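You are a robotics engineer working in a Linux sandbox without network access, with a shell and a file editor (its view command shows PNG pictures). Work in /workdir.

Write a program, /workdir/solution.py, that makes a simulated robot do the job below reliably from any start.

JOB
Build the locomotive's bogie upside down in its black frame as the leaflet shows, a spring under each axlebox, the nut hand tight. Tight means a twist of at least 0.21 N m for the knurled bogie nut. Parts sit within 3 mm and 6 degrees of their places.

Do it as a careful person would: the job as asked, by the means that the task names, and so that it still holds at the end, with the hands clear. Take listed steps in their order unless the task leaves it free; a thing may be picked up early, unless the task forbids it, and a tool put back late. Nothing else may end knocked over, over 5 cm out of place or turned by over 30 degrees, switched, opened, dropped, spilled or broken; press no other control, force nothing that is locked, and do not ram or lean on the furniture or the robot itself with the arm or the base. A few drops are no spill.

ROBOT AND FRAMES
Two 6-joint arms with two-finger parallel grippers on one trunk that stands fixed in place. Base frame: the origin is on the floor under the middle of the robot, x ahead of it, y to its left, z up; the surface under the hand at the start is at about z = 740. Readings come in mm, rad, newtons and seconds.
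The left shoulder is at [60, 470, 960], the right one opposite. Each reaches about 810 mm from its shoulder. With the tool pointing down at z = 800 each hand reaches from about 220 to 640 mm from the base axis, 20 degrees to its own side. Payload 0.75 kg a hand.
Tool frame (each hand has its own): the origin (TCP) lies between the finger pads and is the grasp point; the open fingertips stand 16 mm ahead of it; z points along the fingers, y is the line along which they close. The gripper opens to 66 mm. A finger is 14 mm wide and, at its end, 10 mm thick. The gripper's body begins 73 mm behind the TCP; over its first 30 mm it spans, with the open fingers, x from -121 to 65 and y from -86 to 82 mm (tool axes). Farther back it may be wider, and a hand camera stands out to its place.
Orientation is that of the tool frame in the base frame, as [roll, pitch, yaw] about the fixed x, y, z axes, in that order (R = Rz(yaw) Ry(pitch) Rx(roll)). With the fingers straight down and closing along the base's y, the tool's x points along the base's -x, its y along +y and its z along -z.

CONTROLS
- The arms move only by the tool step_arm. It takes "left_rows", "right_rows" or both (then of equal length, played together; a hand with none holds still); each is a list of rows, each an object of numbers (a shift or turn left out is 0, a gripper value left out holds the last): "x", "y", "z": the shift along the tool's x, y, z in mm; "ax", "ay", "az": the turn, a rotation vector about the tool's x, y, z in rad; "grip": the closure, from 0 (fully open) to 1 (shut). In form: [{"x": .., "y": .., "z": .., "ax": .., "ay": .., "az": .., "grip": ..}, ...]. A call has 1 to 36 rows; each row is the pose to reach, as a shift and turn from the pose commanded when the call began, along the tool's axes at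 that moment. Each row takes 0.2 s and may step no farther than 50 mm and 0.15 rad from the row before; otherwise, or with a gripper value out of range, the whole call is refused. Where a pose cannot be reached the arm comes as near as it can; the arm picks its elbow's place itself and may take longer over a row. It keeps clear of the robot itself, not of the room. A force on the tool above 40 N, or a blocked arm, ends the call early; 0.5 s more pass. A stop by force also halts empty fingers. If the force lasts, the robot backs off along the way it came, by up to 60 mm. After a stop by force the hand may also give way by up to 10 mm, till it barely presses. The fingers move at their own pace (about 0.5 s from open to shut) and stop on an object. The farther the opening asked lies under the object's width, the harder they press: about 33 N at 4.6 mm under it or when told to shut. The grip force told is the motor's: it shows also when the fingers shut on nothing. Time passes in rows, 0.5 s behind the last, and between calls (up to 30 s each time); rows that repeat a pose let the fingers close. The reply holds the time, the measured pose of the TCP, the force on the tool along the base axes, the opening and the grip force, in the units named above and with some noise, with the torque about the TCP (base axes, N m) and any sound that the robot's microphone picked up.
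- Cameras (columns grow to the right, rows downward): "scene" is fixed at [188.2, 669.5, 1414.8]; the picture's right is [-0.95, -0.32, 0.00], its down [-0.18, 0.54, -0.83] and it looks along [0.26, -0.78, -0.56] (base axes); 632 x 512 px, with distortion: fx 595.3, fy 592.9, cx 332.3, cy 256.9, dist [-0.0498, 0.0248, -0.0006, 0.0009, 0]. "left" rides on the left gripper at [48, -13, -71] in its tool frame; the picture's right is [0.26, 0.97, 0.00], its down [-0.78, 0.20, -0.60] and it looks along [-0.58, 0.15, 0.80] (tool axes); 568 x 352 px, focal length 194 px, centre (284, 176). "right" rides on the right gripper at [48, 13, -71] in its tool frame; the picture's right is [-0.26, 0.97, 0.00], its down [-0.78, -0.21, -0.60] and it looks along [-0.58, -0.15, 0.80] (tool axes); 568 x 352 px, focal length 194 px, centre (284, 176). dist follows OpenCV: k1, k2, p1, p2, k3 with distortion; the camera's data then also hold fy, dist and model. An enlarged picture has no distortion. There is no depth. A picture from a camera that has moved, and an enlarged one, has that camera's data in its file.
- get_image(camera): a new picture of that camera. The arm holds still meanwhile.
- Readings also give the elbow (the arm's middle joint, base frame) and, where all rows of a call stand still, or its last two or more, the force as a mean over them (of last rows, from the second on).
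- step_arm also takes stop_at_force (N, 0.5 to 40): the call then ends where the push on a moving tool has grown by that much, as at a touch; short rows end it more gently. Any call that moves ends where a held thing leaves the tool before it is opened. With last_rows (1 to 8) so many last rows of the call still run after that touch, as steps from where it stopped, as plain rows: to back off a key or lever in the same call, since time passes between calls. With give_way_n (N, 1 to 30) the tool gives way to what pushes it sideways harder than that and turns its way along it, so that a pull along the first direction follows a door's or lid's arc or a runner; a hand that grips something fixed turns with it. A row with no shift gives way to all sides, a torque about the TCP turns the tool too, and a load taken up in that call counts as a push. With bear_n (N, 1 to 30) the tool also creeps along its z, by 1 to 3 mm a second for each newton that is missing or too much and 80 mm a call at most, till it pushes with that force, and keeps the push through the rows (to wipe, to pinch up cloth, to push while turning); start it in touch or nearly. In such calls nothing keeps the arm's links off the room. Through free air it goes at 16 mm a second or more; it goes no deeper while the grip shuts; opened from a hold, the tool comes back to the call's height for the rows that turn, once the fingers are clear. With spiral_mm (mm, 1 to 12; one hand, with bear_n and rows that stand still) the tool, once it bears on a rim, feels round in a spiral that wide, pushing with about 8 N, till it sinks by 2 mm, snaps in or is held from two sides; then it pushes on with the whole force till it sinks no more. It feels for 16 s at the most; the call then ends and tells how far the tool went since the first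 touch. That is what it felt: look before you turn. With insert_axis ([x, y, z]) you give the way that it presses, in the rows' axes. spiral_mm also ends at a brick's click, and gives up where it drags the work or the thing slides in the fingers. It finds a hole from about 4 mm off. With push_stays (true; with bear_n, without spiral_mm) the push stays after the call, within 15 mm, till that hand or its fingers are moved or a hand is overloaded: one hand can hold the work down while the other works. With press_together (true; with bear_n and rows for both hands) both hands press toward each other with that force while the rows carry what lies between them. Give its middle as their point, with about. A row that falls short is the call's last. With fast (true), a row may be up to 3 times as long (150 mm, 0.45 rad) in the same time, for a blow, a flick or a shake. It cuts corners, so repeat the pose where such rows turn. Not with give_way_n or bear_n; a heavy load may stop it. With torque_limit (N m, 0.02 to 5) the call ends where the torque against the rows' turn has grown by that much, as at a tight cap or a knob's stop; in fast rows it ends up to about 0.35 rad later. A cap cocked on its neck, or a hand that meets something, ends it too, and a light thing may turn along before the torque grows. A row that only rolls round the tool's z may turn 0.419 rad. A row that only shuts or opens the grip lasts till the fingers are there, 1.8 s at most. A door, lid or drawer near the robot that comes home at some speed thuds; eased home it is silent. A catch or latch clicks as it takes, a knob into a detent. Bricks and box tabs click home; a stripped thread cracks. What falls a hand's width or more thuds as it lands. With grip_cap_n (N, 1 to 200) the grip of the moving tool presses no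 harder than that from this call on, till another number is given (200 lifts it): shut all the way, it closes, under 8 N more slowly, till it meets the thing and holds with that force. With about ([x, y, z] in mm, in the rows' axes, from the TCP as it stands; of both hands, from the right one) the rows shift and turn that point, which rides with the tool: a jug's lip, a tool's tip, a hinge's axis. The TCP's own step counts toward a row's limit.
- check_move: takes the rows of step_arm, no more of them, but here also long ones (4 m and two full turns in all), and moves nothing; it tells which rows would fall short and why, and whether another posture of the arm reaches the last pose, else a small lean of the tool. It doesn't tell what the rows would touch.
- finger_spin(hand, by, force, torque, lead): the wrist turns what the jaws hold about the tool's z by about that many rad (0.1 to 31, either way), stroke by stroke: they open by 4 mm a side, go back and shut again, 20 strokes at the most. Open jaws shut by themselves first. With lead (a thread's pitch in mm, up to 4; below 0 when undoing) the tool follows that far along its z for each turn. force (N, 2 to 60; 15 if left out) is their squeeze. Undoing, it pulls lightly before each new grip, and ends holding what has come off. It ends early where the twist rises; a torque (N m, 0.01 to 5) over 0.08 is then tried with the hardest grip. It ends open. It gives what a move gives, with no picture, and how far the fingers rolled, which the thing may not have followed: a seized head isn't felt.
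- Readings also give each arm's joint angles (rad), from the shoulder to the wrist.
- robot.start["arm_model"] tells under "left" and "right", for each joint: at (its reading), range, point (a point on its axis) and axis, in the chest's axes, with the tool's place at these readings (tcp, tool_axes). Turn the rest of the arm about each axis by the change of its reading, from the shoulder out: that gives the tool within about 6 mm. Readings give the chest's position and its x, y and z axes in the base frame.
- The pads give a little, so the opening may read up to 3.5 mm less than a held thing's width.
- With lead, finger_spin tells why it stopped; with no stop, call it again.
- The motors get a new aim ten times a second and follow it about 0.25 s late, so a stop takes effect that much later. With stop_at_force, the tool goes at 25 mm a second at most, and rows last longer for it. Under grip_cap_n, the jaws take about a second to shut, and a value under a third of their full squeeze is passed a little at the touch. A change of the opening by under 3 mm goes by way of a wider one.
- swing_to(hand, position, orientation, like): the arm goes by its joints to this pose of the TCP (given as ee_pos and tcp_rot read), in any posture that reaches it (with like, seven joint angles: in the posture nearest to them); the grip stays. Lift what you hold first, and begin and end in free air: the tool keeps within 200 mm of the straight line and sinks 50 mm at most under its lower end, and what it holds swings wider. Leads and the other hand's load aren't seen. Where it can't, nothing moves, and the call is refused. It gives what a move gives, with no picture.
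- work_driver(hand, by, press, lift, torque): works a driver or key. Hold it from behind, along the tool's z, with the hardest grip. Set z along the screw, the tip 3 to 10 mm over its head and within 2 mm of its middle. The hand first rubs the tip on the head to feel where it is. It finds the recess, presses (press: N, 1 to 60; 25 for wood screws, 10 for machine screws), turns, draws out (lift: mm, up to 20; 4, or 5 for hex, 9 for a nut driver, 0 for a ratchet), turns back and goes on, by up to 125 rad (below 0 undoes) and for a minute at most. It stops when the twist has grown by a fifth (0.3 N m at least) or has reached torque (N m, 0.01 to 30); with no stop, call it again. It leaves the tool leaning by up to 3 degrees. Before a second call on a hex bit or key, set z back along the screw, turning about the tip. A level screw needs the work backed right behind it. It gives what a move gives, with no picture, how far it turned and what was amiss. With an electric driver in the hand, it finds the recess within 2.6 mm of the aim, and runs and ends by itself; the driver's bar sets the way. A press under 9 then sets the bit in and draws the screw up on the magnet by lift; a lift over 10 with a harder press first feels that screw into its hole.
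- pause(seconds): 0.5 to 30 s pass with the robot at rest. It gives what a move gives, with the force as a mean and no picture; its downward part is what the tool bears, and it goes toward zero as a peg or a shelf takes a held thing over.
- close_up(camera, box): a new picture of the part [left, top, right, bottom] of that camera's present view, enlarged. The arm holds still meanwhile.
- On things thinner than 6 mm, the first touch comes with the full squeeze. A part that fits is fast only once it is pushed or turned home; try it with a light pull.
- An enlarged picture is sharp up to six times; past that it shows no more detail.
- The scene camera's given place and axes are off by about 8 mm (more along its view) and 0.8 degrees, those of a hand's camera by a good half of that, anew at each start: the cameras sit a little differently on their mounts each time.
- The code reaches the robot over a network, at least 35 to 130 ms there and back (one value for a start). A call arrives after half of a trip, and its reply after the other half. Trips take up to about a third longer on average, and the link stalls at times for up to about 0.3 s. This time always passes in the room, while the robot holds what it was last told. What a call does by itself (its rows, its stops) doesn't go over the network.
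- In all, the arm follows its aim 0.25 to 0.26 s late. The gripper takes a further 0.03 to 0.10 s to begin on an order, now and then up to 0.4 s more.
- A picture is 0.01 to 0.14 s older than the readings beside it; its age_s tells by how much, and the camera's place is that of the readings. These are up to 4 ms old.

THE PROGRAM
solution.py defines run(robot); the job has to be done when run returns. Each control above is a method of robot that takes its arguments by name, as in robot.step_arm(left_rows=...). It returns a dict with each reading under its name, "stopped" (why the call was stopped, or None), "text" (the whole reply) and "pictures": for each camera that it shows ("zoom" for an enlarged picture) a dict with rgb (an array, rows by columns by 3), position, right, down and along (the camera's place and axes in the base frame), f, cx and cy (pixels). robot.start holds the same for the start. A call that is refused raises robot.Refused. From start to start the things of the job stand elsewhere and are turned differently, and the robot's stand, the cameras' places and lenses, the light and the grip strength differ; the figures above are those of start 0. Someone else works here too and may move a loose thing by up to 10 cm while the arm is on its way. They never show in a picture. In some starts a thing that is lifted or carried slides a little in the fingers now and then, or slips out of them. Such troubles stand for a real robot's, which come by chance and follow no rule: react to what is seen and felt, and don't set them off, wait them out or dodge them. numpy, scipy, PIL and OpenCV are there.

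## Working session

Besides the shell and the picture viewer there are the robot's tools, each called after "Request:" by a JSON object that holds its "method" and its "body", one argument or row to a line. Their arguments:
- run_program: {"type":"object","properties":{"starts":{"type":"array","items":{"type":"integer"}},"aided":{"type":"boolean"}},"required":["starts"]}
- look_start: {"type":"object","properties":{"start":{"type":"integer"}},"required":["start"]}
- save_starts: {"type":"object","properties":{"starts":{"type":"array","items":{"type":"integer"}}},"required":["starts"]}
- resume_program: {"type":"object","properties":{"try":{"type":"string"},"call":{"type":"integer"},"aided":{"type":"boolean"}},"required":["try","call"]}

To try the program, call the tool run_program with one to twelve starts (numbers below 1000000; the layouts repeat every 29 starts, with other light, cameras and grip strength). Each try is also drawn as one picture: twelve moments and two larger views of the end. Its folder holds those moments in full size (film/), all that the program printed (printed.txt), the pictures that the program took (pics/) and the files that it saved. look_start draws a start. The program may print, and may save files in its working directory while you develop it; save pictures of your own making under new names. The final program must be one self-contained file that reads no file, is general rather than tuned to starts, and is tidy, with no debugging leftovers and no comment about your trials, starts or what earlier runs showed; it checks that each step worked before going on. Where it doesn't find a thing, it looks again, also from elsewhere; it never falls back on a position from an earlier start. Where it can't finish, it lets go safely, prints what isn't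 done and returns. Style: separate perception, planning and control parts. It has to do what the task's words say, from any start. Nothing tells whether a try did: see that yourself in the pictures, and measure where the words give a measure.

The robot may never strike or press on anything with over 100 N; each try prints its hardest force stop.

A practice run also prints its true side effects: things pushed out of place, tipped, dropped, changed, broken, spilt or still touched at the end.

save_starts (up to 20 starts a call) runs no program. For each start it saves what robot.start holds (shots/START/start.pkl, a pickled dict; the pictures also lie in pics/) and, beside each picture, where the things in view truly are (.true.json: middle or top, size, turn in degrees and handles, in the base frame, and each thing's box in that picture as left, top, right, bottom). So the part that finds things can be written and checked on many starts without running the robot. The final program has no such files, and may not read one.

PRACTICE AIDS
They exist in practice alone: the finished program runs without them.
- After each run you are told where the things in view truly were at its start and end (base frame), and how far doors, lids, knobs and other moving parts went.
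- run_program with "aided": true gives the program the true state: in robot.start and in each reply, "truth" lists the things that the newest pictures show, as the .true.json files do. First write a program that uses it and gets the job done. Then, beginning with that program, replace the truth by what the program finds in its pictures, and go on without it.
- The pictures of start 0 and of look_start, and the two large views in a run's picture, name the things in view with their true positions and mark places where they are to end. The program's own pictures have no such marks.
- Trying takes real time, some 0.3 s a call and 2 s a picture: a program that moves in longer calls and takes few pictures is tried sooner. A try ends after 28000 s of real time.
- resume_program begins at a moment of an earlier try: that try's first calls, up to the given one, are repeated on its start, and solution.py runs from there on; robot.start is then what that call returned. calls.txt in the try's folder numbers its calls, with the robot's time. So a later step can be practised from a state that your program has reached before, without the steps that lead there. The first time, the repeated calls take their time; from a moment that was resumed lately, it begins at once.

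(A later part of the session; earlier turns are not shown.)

```bash
cd /workdir && cat src/d_scene.py; sed -n '1,75p;150,188p' src/b_shapes.py
```

```text
# ======================================================================================
# Perception: the table, and the parts on it
# ======================================================================================

GRID_LOW, CELL = vec(120.0, -760.0), 2.0
GRID = np.dstack(np.meshgrid(np.arange(GRID_LOW[0], 940, CELL), np.arange(GRID_LOW[1], 640, CELL), indexing="ij"))


def at(grid, points):
    """The values of a map of the table under the points."""
    cells = ((np.asarray(points)[..., :2] - GRID_LOW) / CELL + 0.5).astype(np.int32)
    return grid[np.clip(cells[..., 0], 0, grid.shape[0] - 1), np.clip(cells[..., 1], 0, grid.shape[1] - 1)]


def disc(radius):
    return cv2.getStructuringElement(cv2.MORPH_ELLIPSE, (2 * round(radius) + 1,) * 2)


def patches(mask, least):
    """The connected patches of the mask that have at least so many cells: their mask and middles."""
    _, labels, stats, middles = cv2.connectedComponentsWithStats(mask.astype(np.uint8))
    large = [index for index in np.argsort(-stats[:, cv2.CC_STAT_AREA])
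             if index and stats[index, cv2.CC_STAT_AREA] >= least]
    return np.isin(labels, large), middles[large]


def closed(mask, radius):
    return cv2.morphologyEx(mask.astype(np.uint8), cv2.MORPH_CLOSE, disc(radius)) > 0


def silhouettes(view, bodies, margin=0):
    """The pixels that the bodies (shape, pose) cover, widened by margin pixels."""
    mask = np.zeros(view.rgb.shape[:2], np.uint8)
    for shape, place in bodies:
        for hull in shape.hulls:
            points = apply(place, hull)
            points = points[view.local(points)[:, 2] > 1]
            if len(points) > 2:
                cv2.fillConvexPoly(mask, cv2.convexHull(view.project(points).round().astype(np.int32)), 1)
    return cv2.dilate(mask, disc(margin)) > 0


def own_fingers(view):
    return [(fingers(round(view.gap)), view.tool)]


HOLDERS = {WASHER: (WASHER_REST, 4.0), KEEP_PLATE: (KEEP_PLATE_REST, 30.0)}


class Ground:
    """The table top as many wide views show it: the board, bare wood, and what stands about."""

    LEAFLET_SLOPE, LEAFLET_TOP, OTHER_PARTS_TOP, CLOTH_TOP = 2.1, 280.0, 122.0, 78.0

    def __init__(self, board, views):
        self.board = board
        self.outside = outside = self.beyond_board(GRID)
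        red, green, blue = np.moveaxis(self.mosaic(views), -1, 0)
        wood = patches((red - blue > 0.4) & (red - green > 0.15) & (green > -0.15), 3000 / CELL ** 2)[0]
        table = cv2.morphologyEx(wood.astype(np.uint8), cv2.MORPH_CLOSE, np.ones((1, round(400 / CELL) + 1)))
        paper = patches((blue > 0.35) & (red - blue < 0.45) & (outside > 12), 12000 / CELL ** 2)[0]
        depth = np.cumsum(np.maximum.accumulate(closed(paper, 14 / CELL), 0), 0) * CELL
        self.clutter = np.minimum(self.LEAFLET_SLOPE * depth + 10, self.LEAFLET_TOP) * (depth > 0)
        greenish = (red - green < 0.09) & (green > -0.3) & (outside > 30) & (depth == 0)
        cloth = closed(patches(greenish & (green - blue > 0.15), 4000 / CELL ** 2)[0], 20 / CELL)
        mat = patches(greenish & (np.abs(green - blue) < 0.1) & ~cloth, 400 / CELL ** 2)[0]
        other_board = np.zeros(mat.shape, np.uint8)
        for outline in cv2.findContours(closed(mat, 25 / CELL).astype(np.uint8), cv2.RETR_EXTERNAL, cv2.CHAIN_APPROX_NONE)[0]:
            if cv2.contourArea(outline) > 8000 / CELL ** 2:
                cv2.fillConvexPoly(other_board, cv2.boxPoints(cv2.minAreaRect(outline)).astype(np.int32), 1)
        self.clutter = np.max([self.clutter, self.CLOTH_TOP * cloth, BOARD_HEIGHT * cv2.dilate(other_board, disc(3)),
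                               self.OTHER_PARTS_TOP * cv2.erode(other_board, disc(18 / CELL))], 0)
        self.canopy = cv2.dilate(np.where(self.clutter > 0, TABLE + self.clutter, 0).astype(np.float32), disc(4 / CELL))
        self.open = (np.maximum.accumulate(table, 0) > 0) & (self.clutter == 0)
        self.room = cv2.distanceTransform(self.open.astype(np.uint8), cv2.DIST_L2, 3) * CELL
        bare = GRID[wood & (outside > 10) & (outside < 50)][::20]
        bare = np.c_[bare, np.full(len(bare), TABLE)]
        self.wood = {side: np.median(np.vstack([view.sample(view.chroma(), view.project(bare)[None])[0][view.sees(bare)]
                                                for view in views if view.side == side]), 0)
                     for side in {view.side for view in views}}

    def mosaic(self, views):
        """The median colour of each spot of the table, as a log ratio to the colour of the mat."""
        points = np.dstack([GRID[::2, ::2], np.full(GRID[::2, ::2].shape[:2], TABLE + 4)])
        on_mat, layers = self.beyond_board(points) < -15, []
        for view in views:
            pixels = view.project(points)
            clear = np.pad(~silhouettes(view, own_fingers(view), 8)[2:-2, 2:-2], 2).astype(np.float32)
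            seen, tone = view.sample(clear, pixels) > 0.9, view.sample(view.tone, pixels)
            if (seen & on_mat).sum() > 800:
                layers.append(np.where(seen[..., None], tone - np.median(tone[seen & on_mat], 0), np.inf))
        layers = np.sort(layers, 0)
        middle = np.take_along_axis(layers, np.isfinite(layers).sum(0, keepdims=True) // 2, 0)[0]
        return cv2.resize(np.nan_to_num(middle, posinf=-2), GRID.shape[1::-1], interpolation=cv2.INTER_NEAREST)

    def pixels_of(self, material, view):
        """Which pixels show the material, by their colour against that of the table."""
        red, yellow = np.moveaxis(view.chroma() - self.wood[view.side], -1, 0)
        if material == "bronze":
            return (red > np.where(silhouettes(view, [(BOARD, self.board)]), -0.13, 0.035)) & (np.abs(yellow - red) < 0.16)
        return {"steel": (yellow < -0.14) & (red > -0.28) & (red < 0.1) & (view.rgb[..., 1] > 55),
                "brass": (yellow - red > 0.12) & (red > -0.2) & (yellow > 0) | (view.rgb[..., 1] > 235),
                "red": red - yellow > 0.55,
                "green": (yellow - red > 0.7) & (red < -0.4)}[material]

    def beyond_board(self, points):
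        """How far outside the board's outline the points lie (below zero: on it)."""
        return (np.abs((points[..., :2] - self.board[:2, 3]) @ self.board[:2, :2]) - BOARD_HALF).max(-1)

    def level(self, points):
        return TABLE + BOARD_HEIGHT * (self.beyond_board(points) < 0)

    def downhill(self, point):
        """The outward direction of the board's nearest edge."""
        local = apply(inverse(self.board), point)[:2]
        axis = np.argmax(np.abs(local) - BOARD_HALF)
        return self.board[:3, axis] * np.sign(local[axis])

    def float_of(self, shape, place):
        """How high the shape hangs over the table and the board."""
        points = apply(place, shape.vertices)
        return float((points[:, 2] - self.level(points)).min())

    def lay(self, kind, place, eye):
        """The pose moved along the line of sight till the part lies on its holder, the board or the table."""
        ray, points = unit(place[:3, 3] - eye), apply(place, kind.shape.vertices)

        def at_height(height):
            return shifted(place, ray * (TABLE + height - points[:, 2].min()) / min(ray[2], -0.2))

        if kind in HOLDERS:
            middle, reach = HOLDERS[kind]
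            held = at_height(middle[2] + kind.shape.low[2])
            if norm((held[:3, 3] - apply(self.board, middle))[:2]) < reach:
                return held
        table, board = at_height(0), at_height(BOARD_HEIGHT)
        doubts = [abs(self.float_of(kind.shape, p)) + 0.01 * norm(p[:3, 3] - place[:3, 3]) for p in (table, board)]
        leaning = kind.rest_of(place)[2] > rad(14)
        return table if doubts[0] < doubts[1] + 2 * (self.beyond_board(board[:3, 3]) > 2) + 4 * leaning else board

    def is_even(self, kind, place):
        """Whether nothing under the part could tilt it."""
        middle, radius = place[:3, 3], kind.shape.radius
        return abs(self.beyond_board(middle)) > radius + 2 and FIXTURES.distance([apply(inverse(self.board), middle)])[0] > radius


class Part:
    """One thing on the table, with its latest fit."""

    def __init__(self, kind, fit):
        self.kind, self.pose, self.score = kind, fit.pose, fit.score
        self.seat, self.failed_picks = None, []

    @property
    def margin(self):
        return self.score - SURE[self.kind]

    @property
    def body(self):
        return self.kind.shape, self.pose

    @property
    def middle(self):
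        return self.pose[:3, 3]

    @property
    def box(self):
        return apply(self.pose, self.kind.shape.box_corners + 6 * np.sign(self.kind.shape.box_corners))

    @property
    def surroundings(self):
        reach = 1.3 * self.kind.shape.radius + 14
        return self.middle + corners((-reach, -reach, 0), (reach, reach, 0))


LYING_FLAT, LEANING = spread((15, 15, 0.1), (0.003, 0.003, 0.3)), spread((15, 15, 0.3), 0.25)
ANY_POSE = spread((15, 15, 6), 0.25)


def levelled(kind, place):
    up = place[:3, :3] @ kind.rest_of(place)[1]
    return pose(place[:3, 3], swing(up, EZ) @ place[:3, :3])


def fit_lying(kind, place, view, ground):
    """Fit the part as lying flat, or as leaning where the ground and the picture speak for that."""
    shape = kind.shape
    if kind is WHEEL_SET:
        return fit_edges(shape, place, [view], ANY_POSE, (5, 4, 3, 3, 2, 2))
    flat = Fit(levelled(kind, place), 0.0, 0)
    for reaches in ((5, 4), (3, 2, 2)):
        flat = fit_edges(shape, ground.lay(kind, flat.pose, view.eye), [view], LYING_FLAT, reaches)
    flat.flat = True
    if kind is FRAME or ground.is_even(kind, flat.pose):
        return flat
    leaning = Fit(place, 0.0, 0)
    for reaches in ((5, 4), (3, 3), (2, 2)):
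        leaning = fit_edges(shape, ground.lay(kind, leaning.pose, view.eye), [view], LEANING, reaches)
    return leaning if leaning.score > flat.score + 0.05 and kind.rest_of(leaning.pose)[2] > rad(4) else flat


def best_slides(shape, guesses, view, reach, count):
    """The guesses that the view bears out best, when each may be off by reach (mm)."""
    pixels = reach * view.scale_at(guesses[0][:3, 3])
    slid = [slide_search(shape, guess, view, pixels, 120) for guess in guesses]
    usual = np.percentile([fit.count for fit in slid], 80) + 1
    return sorted(slid, key=lambda fit: -fit.score * min(1.0, fit.count / usual) ** 0.5)[:count]


def find_large(kind, view, ground, explained):
    """Fits of a frame, wheel set or keep plate at the unexplained patches of its colour."""
    least, height, anchors, score, count = {FRAME: (90, 18, (0 * EX, 88 * EX, -88 * EX), 0.62, 900),
                                            WHEEL_SET: (45, 45, (47 * EZ, -47 * EZ), 0.5, 550),
                                            KEEP_PLATE: (600, 22, (0 * EX,), 0.68, 700)}[kind]
    axes = [kind.lying(kind.rests[0][0], yaw) for yaw in np.arange(0, HALF, rad(9))]
    for pixel in patches(closed(ground.pixels_of(kind.material, view) & ~explained, 1), least)[1][:8]:
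        spot = view.on_level(pixel, TABLE + height)
        if at(ground.open, spot) and norm(spot - view.eye) < 520 and ground.beyond_board(spot) < 420:
            slid = best_slides(kind.shape, [pose(spot - a @ anchor, a) for a in axes for anchor in anchors], view, 25, 2)
            fit = max((fit_lying(kind, guess.pose, view, ground) for guess in slid), key=lambda fit: fit.score)
            if fit.score > score and fit.count > count:
                yield fit


def spots_of(kind, view, ground, explained):
    """Places on the table where the view shows an island of the kind's material, of about its size."""
    scale = view.scale_at(view.on_level(view.size / 2, TABLE))
    mask, size = ground.pixels_of(kind.material, view), 0.42 * kind.shape.radius * scale
    expanse = patches(mask, 12 * (kind.shape.radius * scale) ** 2)[0] if kind.material == "steel" else np.zeros_like(mask)
    mask = (mask & ~explained).astype(np.float32)
    density = cv2.GaussianBlur(mask * ~expanse, (0, 0), size) - 1.3 * cv2.blur(mask, (round(11 * size),) * 2)
    spots = []
    while density.max() > 0.2:
        v, u = np.unravel_index(density.argmax(), density.shape)
        cv2.circle(density, (int(u), int(v)), round(3 * size), 0, -1)
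        spot = view.on_level(vec(u, v), TABLE + 14)
        if at(ground.open, spot) and ground.beyond_board(spot) < 380:
            spots.append(spot)
    return spots


def overlap(kind, place, view, mask, explained):
    """How well the part's outline and the pixels of its material agree, from 0 to 1."""
    inside = silhouettes(view, [(kind.shape, place)])
    scale = view.scale_at(place[:3, 3])
    around = cv2.dilate(inside.astype(np.uint8), disc(4 * scale)) > cv2.dilate(inside.astype(np.uint8), disc(0.6 * scale))
    shown = inside & (mask | ~explained)
    return float((mask & inside).sum() / (shown.sum() + (around & mask & ~explained).sum() + 0.2 * (inside & ~shown).sum() + 1))


def recognise(kind, view, spot, ground, bodies, known=None):
    """The likeliest pose of a small part near the spot; its score weighs edges and colour.

    A pose that was known before, and the usual ways of lying, win over others that fit as well.
    """
    size = kind.shape.radius
    view = view.screened([body for body in bodies if body[0] is not RIM])
    coarse, fine = view.cut(spot, 2 * size + 8, size / 36), view.cut(spot, 2 * size + 8, size / 64)
    explained = silhouettes(fine, bodies + own_fingers(view), 1)
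    mask = closed(ground.pixels_of(kind.material, fine), 0.8 * fine.scale_at(spot))
    hinge = np.cross(EZ, ground.downhill(spot))

    def judged(guess):
        start = fit_edges(kind.shape, ground.lay(kind, guess, view.eye), [coarse], LEANING, (4, 3)).pose
        fit = fit_lying(kind, start, fine, ground)
        fit.score *= min(1.0, fit.count / (0.6 * len(kind.shape.outline(apply(inverse(fit.pose), view.eye))[0])))
        fit.parts = fit.score, overlap(kind, fit.pose, fine, mask, explained)  # DEV
        fit.score = math.sqrt(fit.score * overlap(kind, fit.pose, fine, mask, explained))
        return fit

    def merit(fit):
        familiar = known is not None and norm(difference(aligned(kind, fit.pose, known), known)[3:]) < rad(12)
        return fit.score + 0.02 * fit.flat + 0.04 * familiar - 0.05 * (kind.rest_of(fit.pose)[0] > 1)

    rounds = [(kind.rests[:1], (0,)), (kind.rests[1:], (0,))]
    if abs(ground.beyond_board(spot)) < size + 10:
        rounds.insert(1, (kind.rests[:1], (0.3, 0.55, 0.8)))
    best = Fit(pose(spot), 0.0, 0)
    if known is not None:
        best = max(judged(known), judged(best_slides(kind.shape, [known], coarse, 0.6 * size, 1)[0].pose), key=merit)
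    for rests, tilts in rounds:
        if best.flat and best.score > 0.85:
            break
        guesses = [ground.lay(kind, pose(spot, turn(tilt * hinge) @ kind.lying(up, yaw)), view.eye)
                   for tilt in tilts for up, span in rests for yaw in np.arange(0, span + 0.01, rad(12.5))]
        for slid in best_slides(kind.shape, guesses, coarse, 0.6 * size + 3, 3) if guesses else ():
            best = max(best, judged(slid.pose), key=merit)
    return best

# ======================================================================================
# The things of the job and the hand, as shapes
# ======================================================================================

TABLE = 740.0
BOARD_HALF, MAT_HALF, BOARD_HEIGHT = vec(135.0, 180.0), vec(130.0, 175.0), 10.0
KEEP_PLATE_REST, WASHER_REST = vec(38, -95, 24), vec(-100, -90, 20)
PLATE_TOP, SLOT_FLOOR, STUD_TOP = 52.0, 14.0, 78.0
SLOTS = [(x, y) for x in (60.0, -60.0) for y in (30.0, -30.0)]
TIP, PAD_X = 16.0, 3.8


def board_shape():
    """The parts board; only the rim of its green mat counts as an edge."""
    shape = Shape(3.0)
    shape.box((*-BOARD_HALF, 0), (*BOARD_HALF, BOARD_HEIGHT), edges=False)
    shape.finish()
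    mat = [(x * MAT_HALF[0], y * MAT_HALF[1], BOARD_HEIGHT) for x, y in ((1, 1), (-1, 1), (-1, -1), (1, -1))]
    for a, b in zip(mat, mat[1:] + mat[:1]):
        shape.line(a, b)
    return shape


def rim_shape():
    """The board's wooden border."""
    shape = Shape(50.0)
    for side in (vec(1, 1, 1), vec(-1, -1, 1)):
        shape.box(side * (MAT_HALF[0], -BOARD_HALF[1], 0), side * (*BOARD_HALF, BOARD_HEIGHT))
        shape.box(side * (-BOARD_HALF[0], MAT_HALF[1], 0), side * (*BOARD_HALF, BOARD_HEIGHT))
    return shape.finish()


def fixtures_shape():
    """The wooden stands, rails and pegs on the board."""
    shape = Shape(3.0)
    for side in (1, -1):
        shape.box((18, -103 + 30 * side, 10), (78, -87 + 30 * side, 20))
        for y in (20, 125):
            shape.box((53 + 30 * side, y - 12, 10), (63 + 30 * side, y + 12, 46))
            for prong in (1, -1):
                shape.box((53 + 30 * side, y + 5.7 * prong, 46), (63 + 30 * side, y + 12 * prong, 53))
    for y in (-35, 25, 85, 145):
        shape.lathe([(3.6, 10), (3.6, 16)], pose((-100, y, 0)))
    shape.lathe([(7, 10), (7, 18)], pose((*WASHER_REST[:2], 0)))
    shape.lathe([(3.5, 18), (3.5, 24)], pose((*WASHER_REST[:2], 0)))
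    return shape.finish()


def frame_shape():
    shape, top, floor = Shape(1.5), PLATE_TOP - 0.3, SLOT_FLOOR - 0.3
    for side in (1, -1):
        inner, outer = 24.05 * side, 35.85 * side
        shape.box((-91.6, inner, 0.4), (91.6, outer, floor))
        shape.box((-48.4, inner, floor), (48.4, outer, top))
        shape.box((84.2 * side, -24.05, 0.4), (91.6 * side, 24.05, 16.7))
        shape.lathe([(2.6, top), (2.6, 57), (1.5, 59)], pose((0, 30 * side, 0)), rings=[2])
        for end in (1, -1):
            shape.box((71.6 * end, inner, floor), (91.6 * end, outer, top))
            shape.lathe([(3.7, floor), (3.7, 19), (2.3, 21)], pose((60 * end, 30 * side, 0)), rings=[2])
    shape.box((-21.9, -24.05, 0.4), (21.9, 24.05, 21.4))
    shape.lathe([(4, 21.4), (4, STUD_TOP - 1.5), (2.6, STUD_TOP)], rings=[2])
    return shape.finish()


def spring_shape():
    shape = Shape(0.5)
    shape.lathe([(5.5, -7), (5.85, -6), (5.85, 6), (5.5, 7)], rings=[0, 3])
    for z in (-7, 7):
        shape.ring(4.5, pose(z * EZ))
    return shape.finish()


def axlebox_shape():
    shape, wide, inner, groove = Shape(0.7), 9.3, 6.6, 5.35
BOARD, RIM, FIXTURES = board_shape(), rim_shape(), fixtures_shape()


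class Kind:
    """A sort of part.

    rests lists the ways it can lie, the wanted one first: the part's axis that then points up, and
    the span of turns on the table that look different. twins are the turns that leave it the same.
    """

    def __init__(self, name, shape, material, count, weight, rests, twins):
        self.name, self.shape, self.material, self.count = name, shape, material, count
        self.weight, self.rests = weight, rests
        self.twins = np.array([pose(rotation=twin) for twin in twins])

    def lying(self, up, yaw):
        return rot_z(yaw) @ swing(up, EZ)

    def rest_of(self, place):
        """The index of the rest that the pose is nearest to, the part's axis for it, and the tilt from it."""
        ups = np.array([self.twins[:, :3, :3] @ up for up, _ in self.rests])
        level = ups @ place[2, :3]
        index, twin = np.unravel_index(level.argmax(), level.shape)
        return index, ups[index, twin], math.acos(min(1.0, level[index, twin]))


HALF, WHOLE = math.pi, 2 * math.pi
TWOFOLD = [np.eye(3), rot_z(HALF)]
ROUND = [rot_z(rad(a)) for a in range(0, 360, 15)]
ROUND_BOTH_WAYS = ROUND + [twin @ rot_x(HALF) for twin in ROUND]

FRAME = Kind("frame", frame_shape(), "red", 1, 10.0, [(EZ, HALF)], TWOFOLD)
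SPRING = Kind("spring", spring_shape(), "steel", 4, 0.0, [(EZ, 0), (EX, HALF)], ROUND_BOTH_WAYS)
AXLEBOX = Kind("axlebox", axlebox_shape(), "bronze", 4, 0.5, [(EZ, HALF), (EY, WHOLE), (EX, WHOLE), (-EZ, HALF)], TWOFOLD)
WHEEL_SET = Kind("wheel set", wheel_set_shape(), "green", 2, 4.2, [(EX, HALF), (EZ, 0)], ROUND_BOTH_WAYS)
KEEP_PLATE = Kind("keep plate", keep_plate_shape(), "steel", 1, 2.2, [(EZ, HALF), (-EZ, HALF)], TWOFOLD)
WASHER = Kind("washer", washer_shape(), "steel", 1, 0.1, [(EZ, 0)], ROUND_BOTH_WAYS)
NUT = Kind("nut", nut_shape(), "brass", 1, 0.6, [(EZ, 0), (EX, WHOLE), (-EZ, 0)], ROUND)
LARGE, SMALL = (FRAME, WHEEL_SET, KEEP_PLATE), (SPRING, AXLEBOX, WASHER, NUT)
```

```bash
cd /workdir; wc -l src/*.py; ls dev
```

```text
   218 src/a_geom.py
   188 src/b_shapes.py
   204 src/c_vision.py
   101 src/d_calib.py
   289 src/d_scene.py
   134 src/d_stock.py
   104 src/e_kin.py
   174 src/f_room.py
   350 src/f_task.py
   220 src/g_arm.py
   219 src/h_eyes.py
   299 src/i_job.py
  2500 total
build.py
cal8.pkl
devlib.py
dv.py
e_cal.py
e_id.py
e_id2.py
e_id3.py
e_id4.py
e_lift.py
e_nut.py
e_survey.py
e_tip.py
env.py
exp_base.py
kin.py
lg.py
m_frame.py
m_parts.py
plot.py
sheet.py
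stock1.pk
stock10.pk
stock12.pk
stock13.pk
stock3.pk
stock4.pk
stock6.pk
stock7.pk
sub.py
t_plan.py
truth.py
```

```bash
cd /workdir; cat src/i_job.py
```

```text
# ======================================================================================
# Control: the job
# ======================================================================================

NUT_PITCH, NUT_TORQUE = 1.25, 0.3
FEELING_ROUND = [(0, 0), (0, 0), (1.5, 0), (-1.5, 0), (0, 1.5), (0, -1.5)]


class Job(Bench):
    """Builds the bogie step by step, looking before and after each."""

    def __init__(self, robot):
        super().__init__(robot)
        self.seats, self.planner = seats_in_order(), None

    def build(self):
        if self.planner is None:  # DEV
            self.get_to_know()
            self.planner = Planner(self.stock, self.left, self.right)
        for seat in self.seats:
            if seat.part:  # DEV
                continue  # DEV
            self.fill(seat)
            checkpoint(self)  # DEV

    def fill(self, seat):
        for _ in range(16):
            try:
                self.work_on(seat)
            except Trouble as trouble:
                log("TROUBLE", trouble)  # DEV
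                self.recover()
            if seat.part:
                return
        raise Trouble(f"the {seat.kind.name} could not be fitted")

    def work_on(self, seat):
        """Make one move that brings a part to the seat or nearer to it."""
        move = self.choose(seat)
        if self.pick_up(move):
            if move.seat:
                self.insert(move)
            else:
                self.put_down(move)

    def choose(self, seat):
        stock = self.stock
        if FRAME in stock.missing() or not any(part.kind is seat.kind for part in stock.loose()):
            self.search(lambda: {FRAME, seat.kind} & set(stock.missing()), None)
        if FRAME in stock.missing():
            raise Trouble("the frame was not found")
        parts = sorted((part for part in stock.loose() if part.kind is seat.kind),
                       key=lambda part: norm(part.middle - self.right.chain.shoulder) + 100 * len(part.failed_picks))
        for way in (lambda part: self.planner.plan(part, seat)[0], lambda part: self.planner.unblocking(part, seat)):
            for part in parts:
                move = way(part)
                if move:
                    log("PLAN", move.part.kind.name, move.arm.side, "seat" if move.seat else "table", move.start[:3, 3], move.goal[:3, 3], "cost %.2f" % move.cost, "lean", np.degrees(lean_of(np.array([move.pick, move.goal @ move.grasp]))), move.width, move.opening, move.release, inverse(move.grasp)[:3, 3], "t", move.arm.reply["time_s"], "cpu", cpu())  # DEV
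                    return move
        raise Trouble(f"no {seat.kind.name} can be reached")

    # ---- taking ----

    def lose(self, part):
        """Forget the part's place, and search for it from there."""
        log("LOST", part.kind.name, part.middle)  # DEV
        self.stock.parts.remove(part)
        self.search(lambda: part.kind in self.stock.missing(), part.middle)

    def sight(self, arm, part):
        """Look at the part from where the hand is; tells whether it is there."""
        view = arm.look(part.surroundings)
        fit = self.stock.refit(part, view)
        log("  sight", fit.score, fit.flat, fit.pose[:3, 3], fit.pose[:3, 3] - part.middle, truth_near(part, self))  # DEV
        seen = fit.score > SURE[part.kind] - 0.07
        if seen:
            part.pose = fit.pose
        return seen

    def pick_up(self, move):
        """Take the part as planned; tells whether that could be done."""
        arm, part, kind = move.arm, move.part, move.part.kind
        arm.open_to(min(OPENING, move.opening + 12))
        self.travel(arm, arm.chain.within_reach(hover_over(kind, move.pick)))
        if not self.sight(arm, part):
            if not (self.face([arm], part.middle, 170, without=part) and self.sight(arm, part)):
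                self.lose(part)
                return False
            self.travel(arm, arm.chain.within_reach(hover_over(kind, move.pick)))
        if not self.planner.adapt(move):
            return False
        arm.open_to(move.opening)
        arm.follow([arm.chain.within_reach(tool) for tool in
                    line(arm.tool, backed(move.pick, APPROACH)) + line(backed(move.pick, APPROACH), backed(move.pick, 9))])
        above = arm.ease(move.pick[:3, 3], aside=0.9, stride=5.0)
        arm.open_to(0)
        log("  grip", above, arm.gap, move.width, difference(arm.tool, move.pick) * np.r_[1, 1, 1, 57, 57, 57])  # DEV
        if not arm.holds(move.width):
            part.failed_picks.append(move.pick)
            arm.open_to(move.opening)
            arm.go_straight(backed(arm.tool, APPROACH))
            return False
        off = inverse(move.start) @ arm.tool
        move.grasp = shifted(move.grasp, (off[:3, 3] - move.grasp[:3, 3]) @ move.grasp[:3, [0, 2]] @ move.grasp[:3, [0, 2]].T)
        self.move = move
        arm.bear(kind.weight)
        if kind in LARGE:
            arm.heave(10)
        else:
            arm.go_straight(raised(arm.tool, 12), 40)
        return True

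    def check_hold(self, move):
        """Look at the part in the hand and note how it is held."""
        arm, part = move.arm, move.part
        self.feel_hold(move)
        view = arm.look(part.box)
        fit = fit_held(part.kind, view, move.grasp)
        log("  held", fit.score, fit.count, difference(inverse(view.tool) @ fit.pose, inverse(move.grasp)) * np.r_[1, 1, 1, 57, 57, 57], truth_held(part, self, view, fit))  # DEV
        note_fit(view, part.kind, fit)  # DEV
        if fit.score > 0.4:
            part.pose, move.grasp = fit.pose, inverse(fit.pose) @ view.tool
        return view

    def let_go(self, move):
        arm = move.arm
        arm.bear(0.0)
        move.part.pose, self.move = arm.tool @ inverse(move.grasp), None
        arm.open_to(move.release)

    def put_down(self, move):
        arm, part = move.arm, move.part
        self.travel(arm, raised(move.goal @ move.grasp, 25))
        self.check_hold(move)
        goal = move.goal @ move.grasp
        goal = raised(goal, max(0.0, 0.8 - self.stock.room().height(goal[None], move.release)[0]))
        arm.go_straight(raised(goal, 9))
        arm.ease(goal[:3, 3], aside=3.0, above=0.7, stride=4.5)
        self.let_go(move)
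        part.pose, part.failed_picks = levelled(part.kind, part.pose), []
        part.pose = raised(part.pose, -self.stock.ground.float_of(*part.body))
        arm.go_straight(raised(backed(arm.tool, 10), 14), 50)

    # ---- fitting ----

    def sight_frame(self, arm, *zoomed):
        """Look at the frame from where the hand is; tells whether it is there."""
        view = arm.look()
        fit = self.stock.refit_frame([view, *zoomed])
        log("  frame", fit.score, fit.count, difference(fit.pose, self.stock.frame.pose) * np.r_[1, 1, 1, 57, 57, 57], "z", fit.pose[2, 3])  # DEV
        note_fit(view, FRAME, fit)  # DEV
        seen = fit.score > SURE[FRAME] - 0.12 and fit.count > 200
        if seen:
            self.stock.move_frame(fit.pose)
        return seen

    def find_frame(self, arm):
        """Look for the frame from higher up, and then from other sides."""
        stock, eyes = self.stock, []
        self.travel(arm, arm.chain.within_reach(raised(arm.tool, TABLE + 240 - arm.tool[2, 3])))
        for _ in range(4):
            view = arm.look()
            fit = stock.hunt_frame(view)
            log("  hunt", fit.score, fit.count, difference(fit.pose, stock.frame.pose) * np.r_[1, 1, 1, 57, 57, 57])  # DEV
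            note_fit(view, FRAME, fit)  # DEV
            if fit.score > SURE[FRAME] and fit.count > 300:
                return stock.move_frame(fit.pose)
            eyes.append(view.eye)
            self.face([arm], stock.frame.middle, 330, shunned=eyes)
        raise Trouble("the frame was not found")

    def reach_frame(self, move):
        """Bring the part high over its seat; if the frame has moved much, plan the placing anew."""
        arm, stock, before = move.arm, self.stock, self.stock.frame.pose
        in_frame = inverse(before) @ move.goal
        self.travel(arm, arm.chain.within_reach(raised(move.goal @ move.grasp, move.seat.clear + 34 - move.seat.drop)))
        if not self.sight_frame(arm):
            self.find_frame(arm)
        if norm(difference(stock.frame.pose, before) * (1, 1, 1, 100, 100, 100)) > 15:
            anew = self.planner.into_frame(move.part, move.start, move.seat, held=move)
            if not anew:
                raise Trouble(f"the {move.part.kind.name} needs another grasp")
            in_frame, move.release = inverse(stock.frame.pose) @ anew.goal, anew.release
        return raised(in_frame, -move.seat.drop)

    def line_up(self, move, in_frame):
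        """Hold the part over its seat, by the pictures; returns the tool's pose with the part seated."""
        arm, seat = move.arm, move.seat
        for _ in range(5):
            hover = arm.chain.within_reach(raised(self.stock.frame.pose @ in_frame @ move.grasp, seat.clear + 9))
            if norm(difference(hover, arm.tool)[:2]) > 12:
                self.travel(arm, hover)
            else:
                arm.go_straight(hover)
            if not self.sight_frame(arm, self.check_hold(move)):
                self.find_frame(arm)
                continue
            goal = self.stock.frame.pose @ in_frame @ move.grasp
            off = difference(raised(goal, seat.clear + 9), arm.tool)
            if norm(off[:3]) < 4.5 and norm(off[3:]) < rad(1.8):
                return goal
        raise Trouble(f"the {move.part.kind.name} could not be lined up")

    def lower(self, arm, goal, seat):
        """Take the part down to its seat; tells whether nothing barred the way."""
        point = goal[:3, 3]
        if arm.tool[2, 3] - point[2] > seat.entry + 16:
            arm.go_straight(raised(goal, seat.entry + 11), 40)
        arm.ease(point + (seat.entry + 3) * EZ, aside=0.5, above=1.5)
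        height = max(seat.entry - 5.5, seat.drop)
        if arm.ease(point + height * EZ, aside=2.0, above=1.2, stride=4.5) > 2.5:
            return False
        while height > seat.drop + 8:
            height -= 7
            arm.go_straight(raised(goal, height), GENTLE, trust=0.2)
            if arm.tool[2, 3] - point[2] > height + 4.5:
                return False
        return arm.ease(point + (seat.drop + 0.3) * EZ, aside=2.5, stride=4.5) < 2.8

    def insert(self, move):
        arm, part, seat = move.arm, move.part, move.seat
        in_frame = self.reach_frame(move)
        for x, y in FEELING_ROUND:
            goal = shifted(self.line_up(move, in_frame), self.stock.frame.pose[:3, :3] @ (x, y, 0))
            if part.kind is NUT:
                return self.screw_on(move, goal)
            if self.lower(arm, goal, seat):
                break
            log("  BARRED", arm.tool[2, 3] - goal[2, 3])  # DEV
            arm.go_straight(raised(arm.tool, goal[2, 3] + seat.clear + 9 - arm.tool[2, 3]), 40)
        else:
            raise Trouble(f"the {part.kind.name} does not go in")
        self.let_go(move)
        arm.go_straight(raised(arm.tool, seat.clear + 12), 50)
        seat.part, part.seat = part, seat
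        self.stock.move_frame(self.stock.frame.pose)
        self.inspect(arm, seat)

    def inspect(self, arm, seat):
        """Look whether the part sits in its seat; if not, it counts as loose again."""
        part, stock = seat.part, self.stock
        arm.open_to(45)
        self.face([arm], part.middle, 150 if part.kind in SMALL else 200, without=part)
        self.sight_frame(arm)
        view = arm.look(part.box).screened(stock.room(part).bodies)
        fit = fit_edges(part.kind.shape, part.pose, [view], spread(3, 0.1), (10, 7, 5, 3, 3, 2))
        off = difference(inverse(stock.frame.pose) @ aligned(part.kind, fit.pose, part.pose), seat.pose)
        log("  SEATED", part.kind.name, fit.score, fit.count, off * np.r_[1, 1, 1, 57, 57, 57], truth_near(part, self))  # DEV
        note_fit(view, part.kind, fit)  # DEV

    def screw_on(self, move, goal):
        arm, seat = move.arm, move.seat
        point = goal[:3, 3]
        arm.ease(point + (seat.entry + 3) * EZ, aside=0.5, above=1.5)
        log("  nut at", arm.ease(point + (seat.entry - 6) * EZ, aside=2.0, stride=3.0) + seat.entry - 6)  # DEV
        checkpoint(self, "nut")  # DEV
        for _ in range(6):
            arm.take(self.robot.finger_spin(hand=arm.side, by=31, lead=NUT_PITCH, torque=NUT_TORQUE))
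            log("  spin", arm.tool[:3, 3] - point, arm.reply["stopped"], {k: v for k, v in arm.reply.items() if not k.startswith(("left", "right", "chest", "text", "truth"))})  # DEV
            if arm.reply["stopped"]:
                break
        arm.lose_aim()
        self.let_go(move)
        arm.go_straight(raised(arm.tool, 30), 50)
        seat.part, move.part.seat = move.part, seat
        self.stock.move_frame(self.stock.frame.pose)
        self.inspect(arm, seat)

    # ---- when things go wrong ----

    def recover(self):
        """Get the hand free after trouble: put down what it holds, or search for what it has lost."""
        move = self.move
        if move and move.arm.holds(move.width):
            move.arm.go_straight(raised(move.arm.tool, 25), 40)
            aside = self.planner.setting_aside(move)
            if aside:
                self.move = aside
                return self.put_down(aside)
        self.move = None
        for arm in (self.left, self.right):
            if arm.tool[2, 3] < TABLE + 150:
                arm.open_to(arm.gap + 8)
                arm.go_straight(raised(backed(arm.tool, 10), 20), 50)
        if move:
            move.part.pose = move.arm.tool @ inverse(move.grasp)
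            self.lose(move.part)


def run(robot):
    job = Job(robot)
    try:
        job.build()
    except Trouble as trouble:
        print("Not done:", trouble)
        return  # DEV
    for arm in (job.right, job.left):
        job.park(arm)
```

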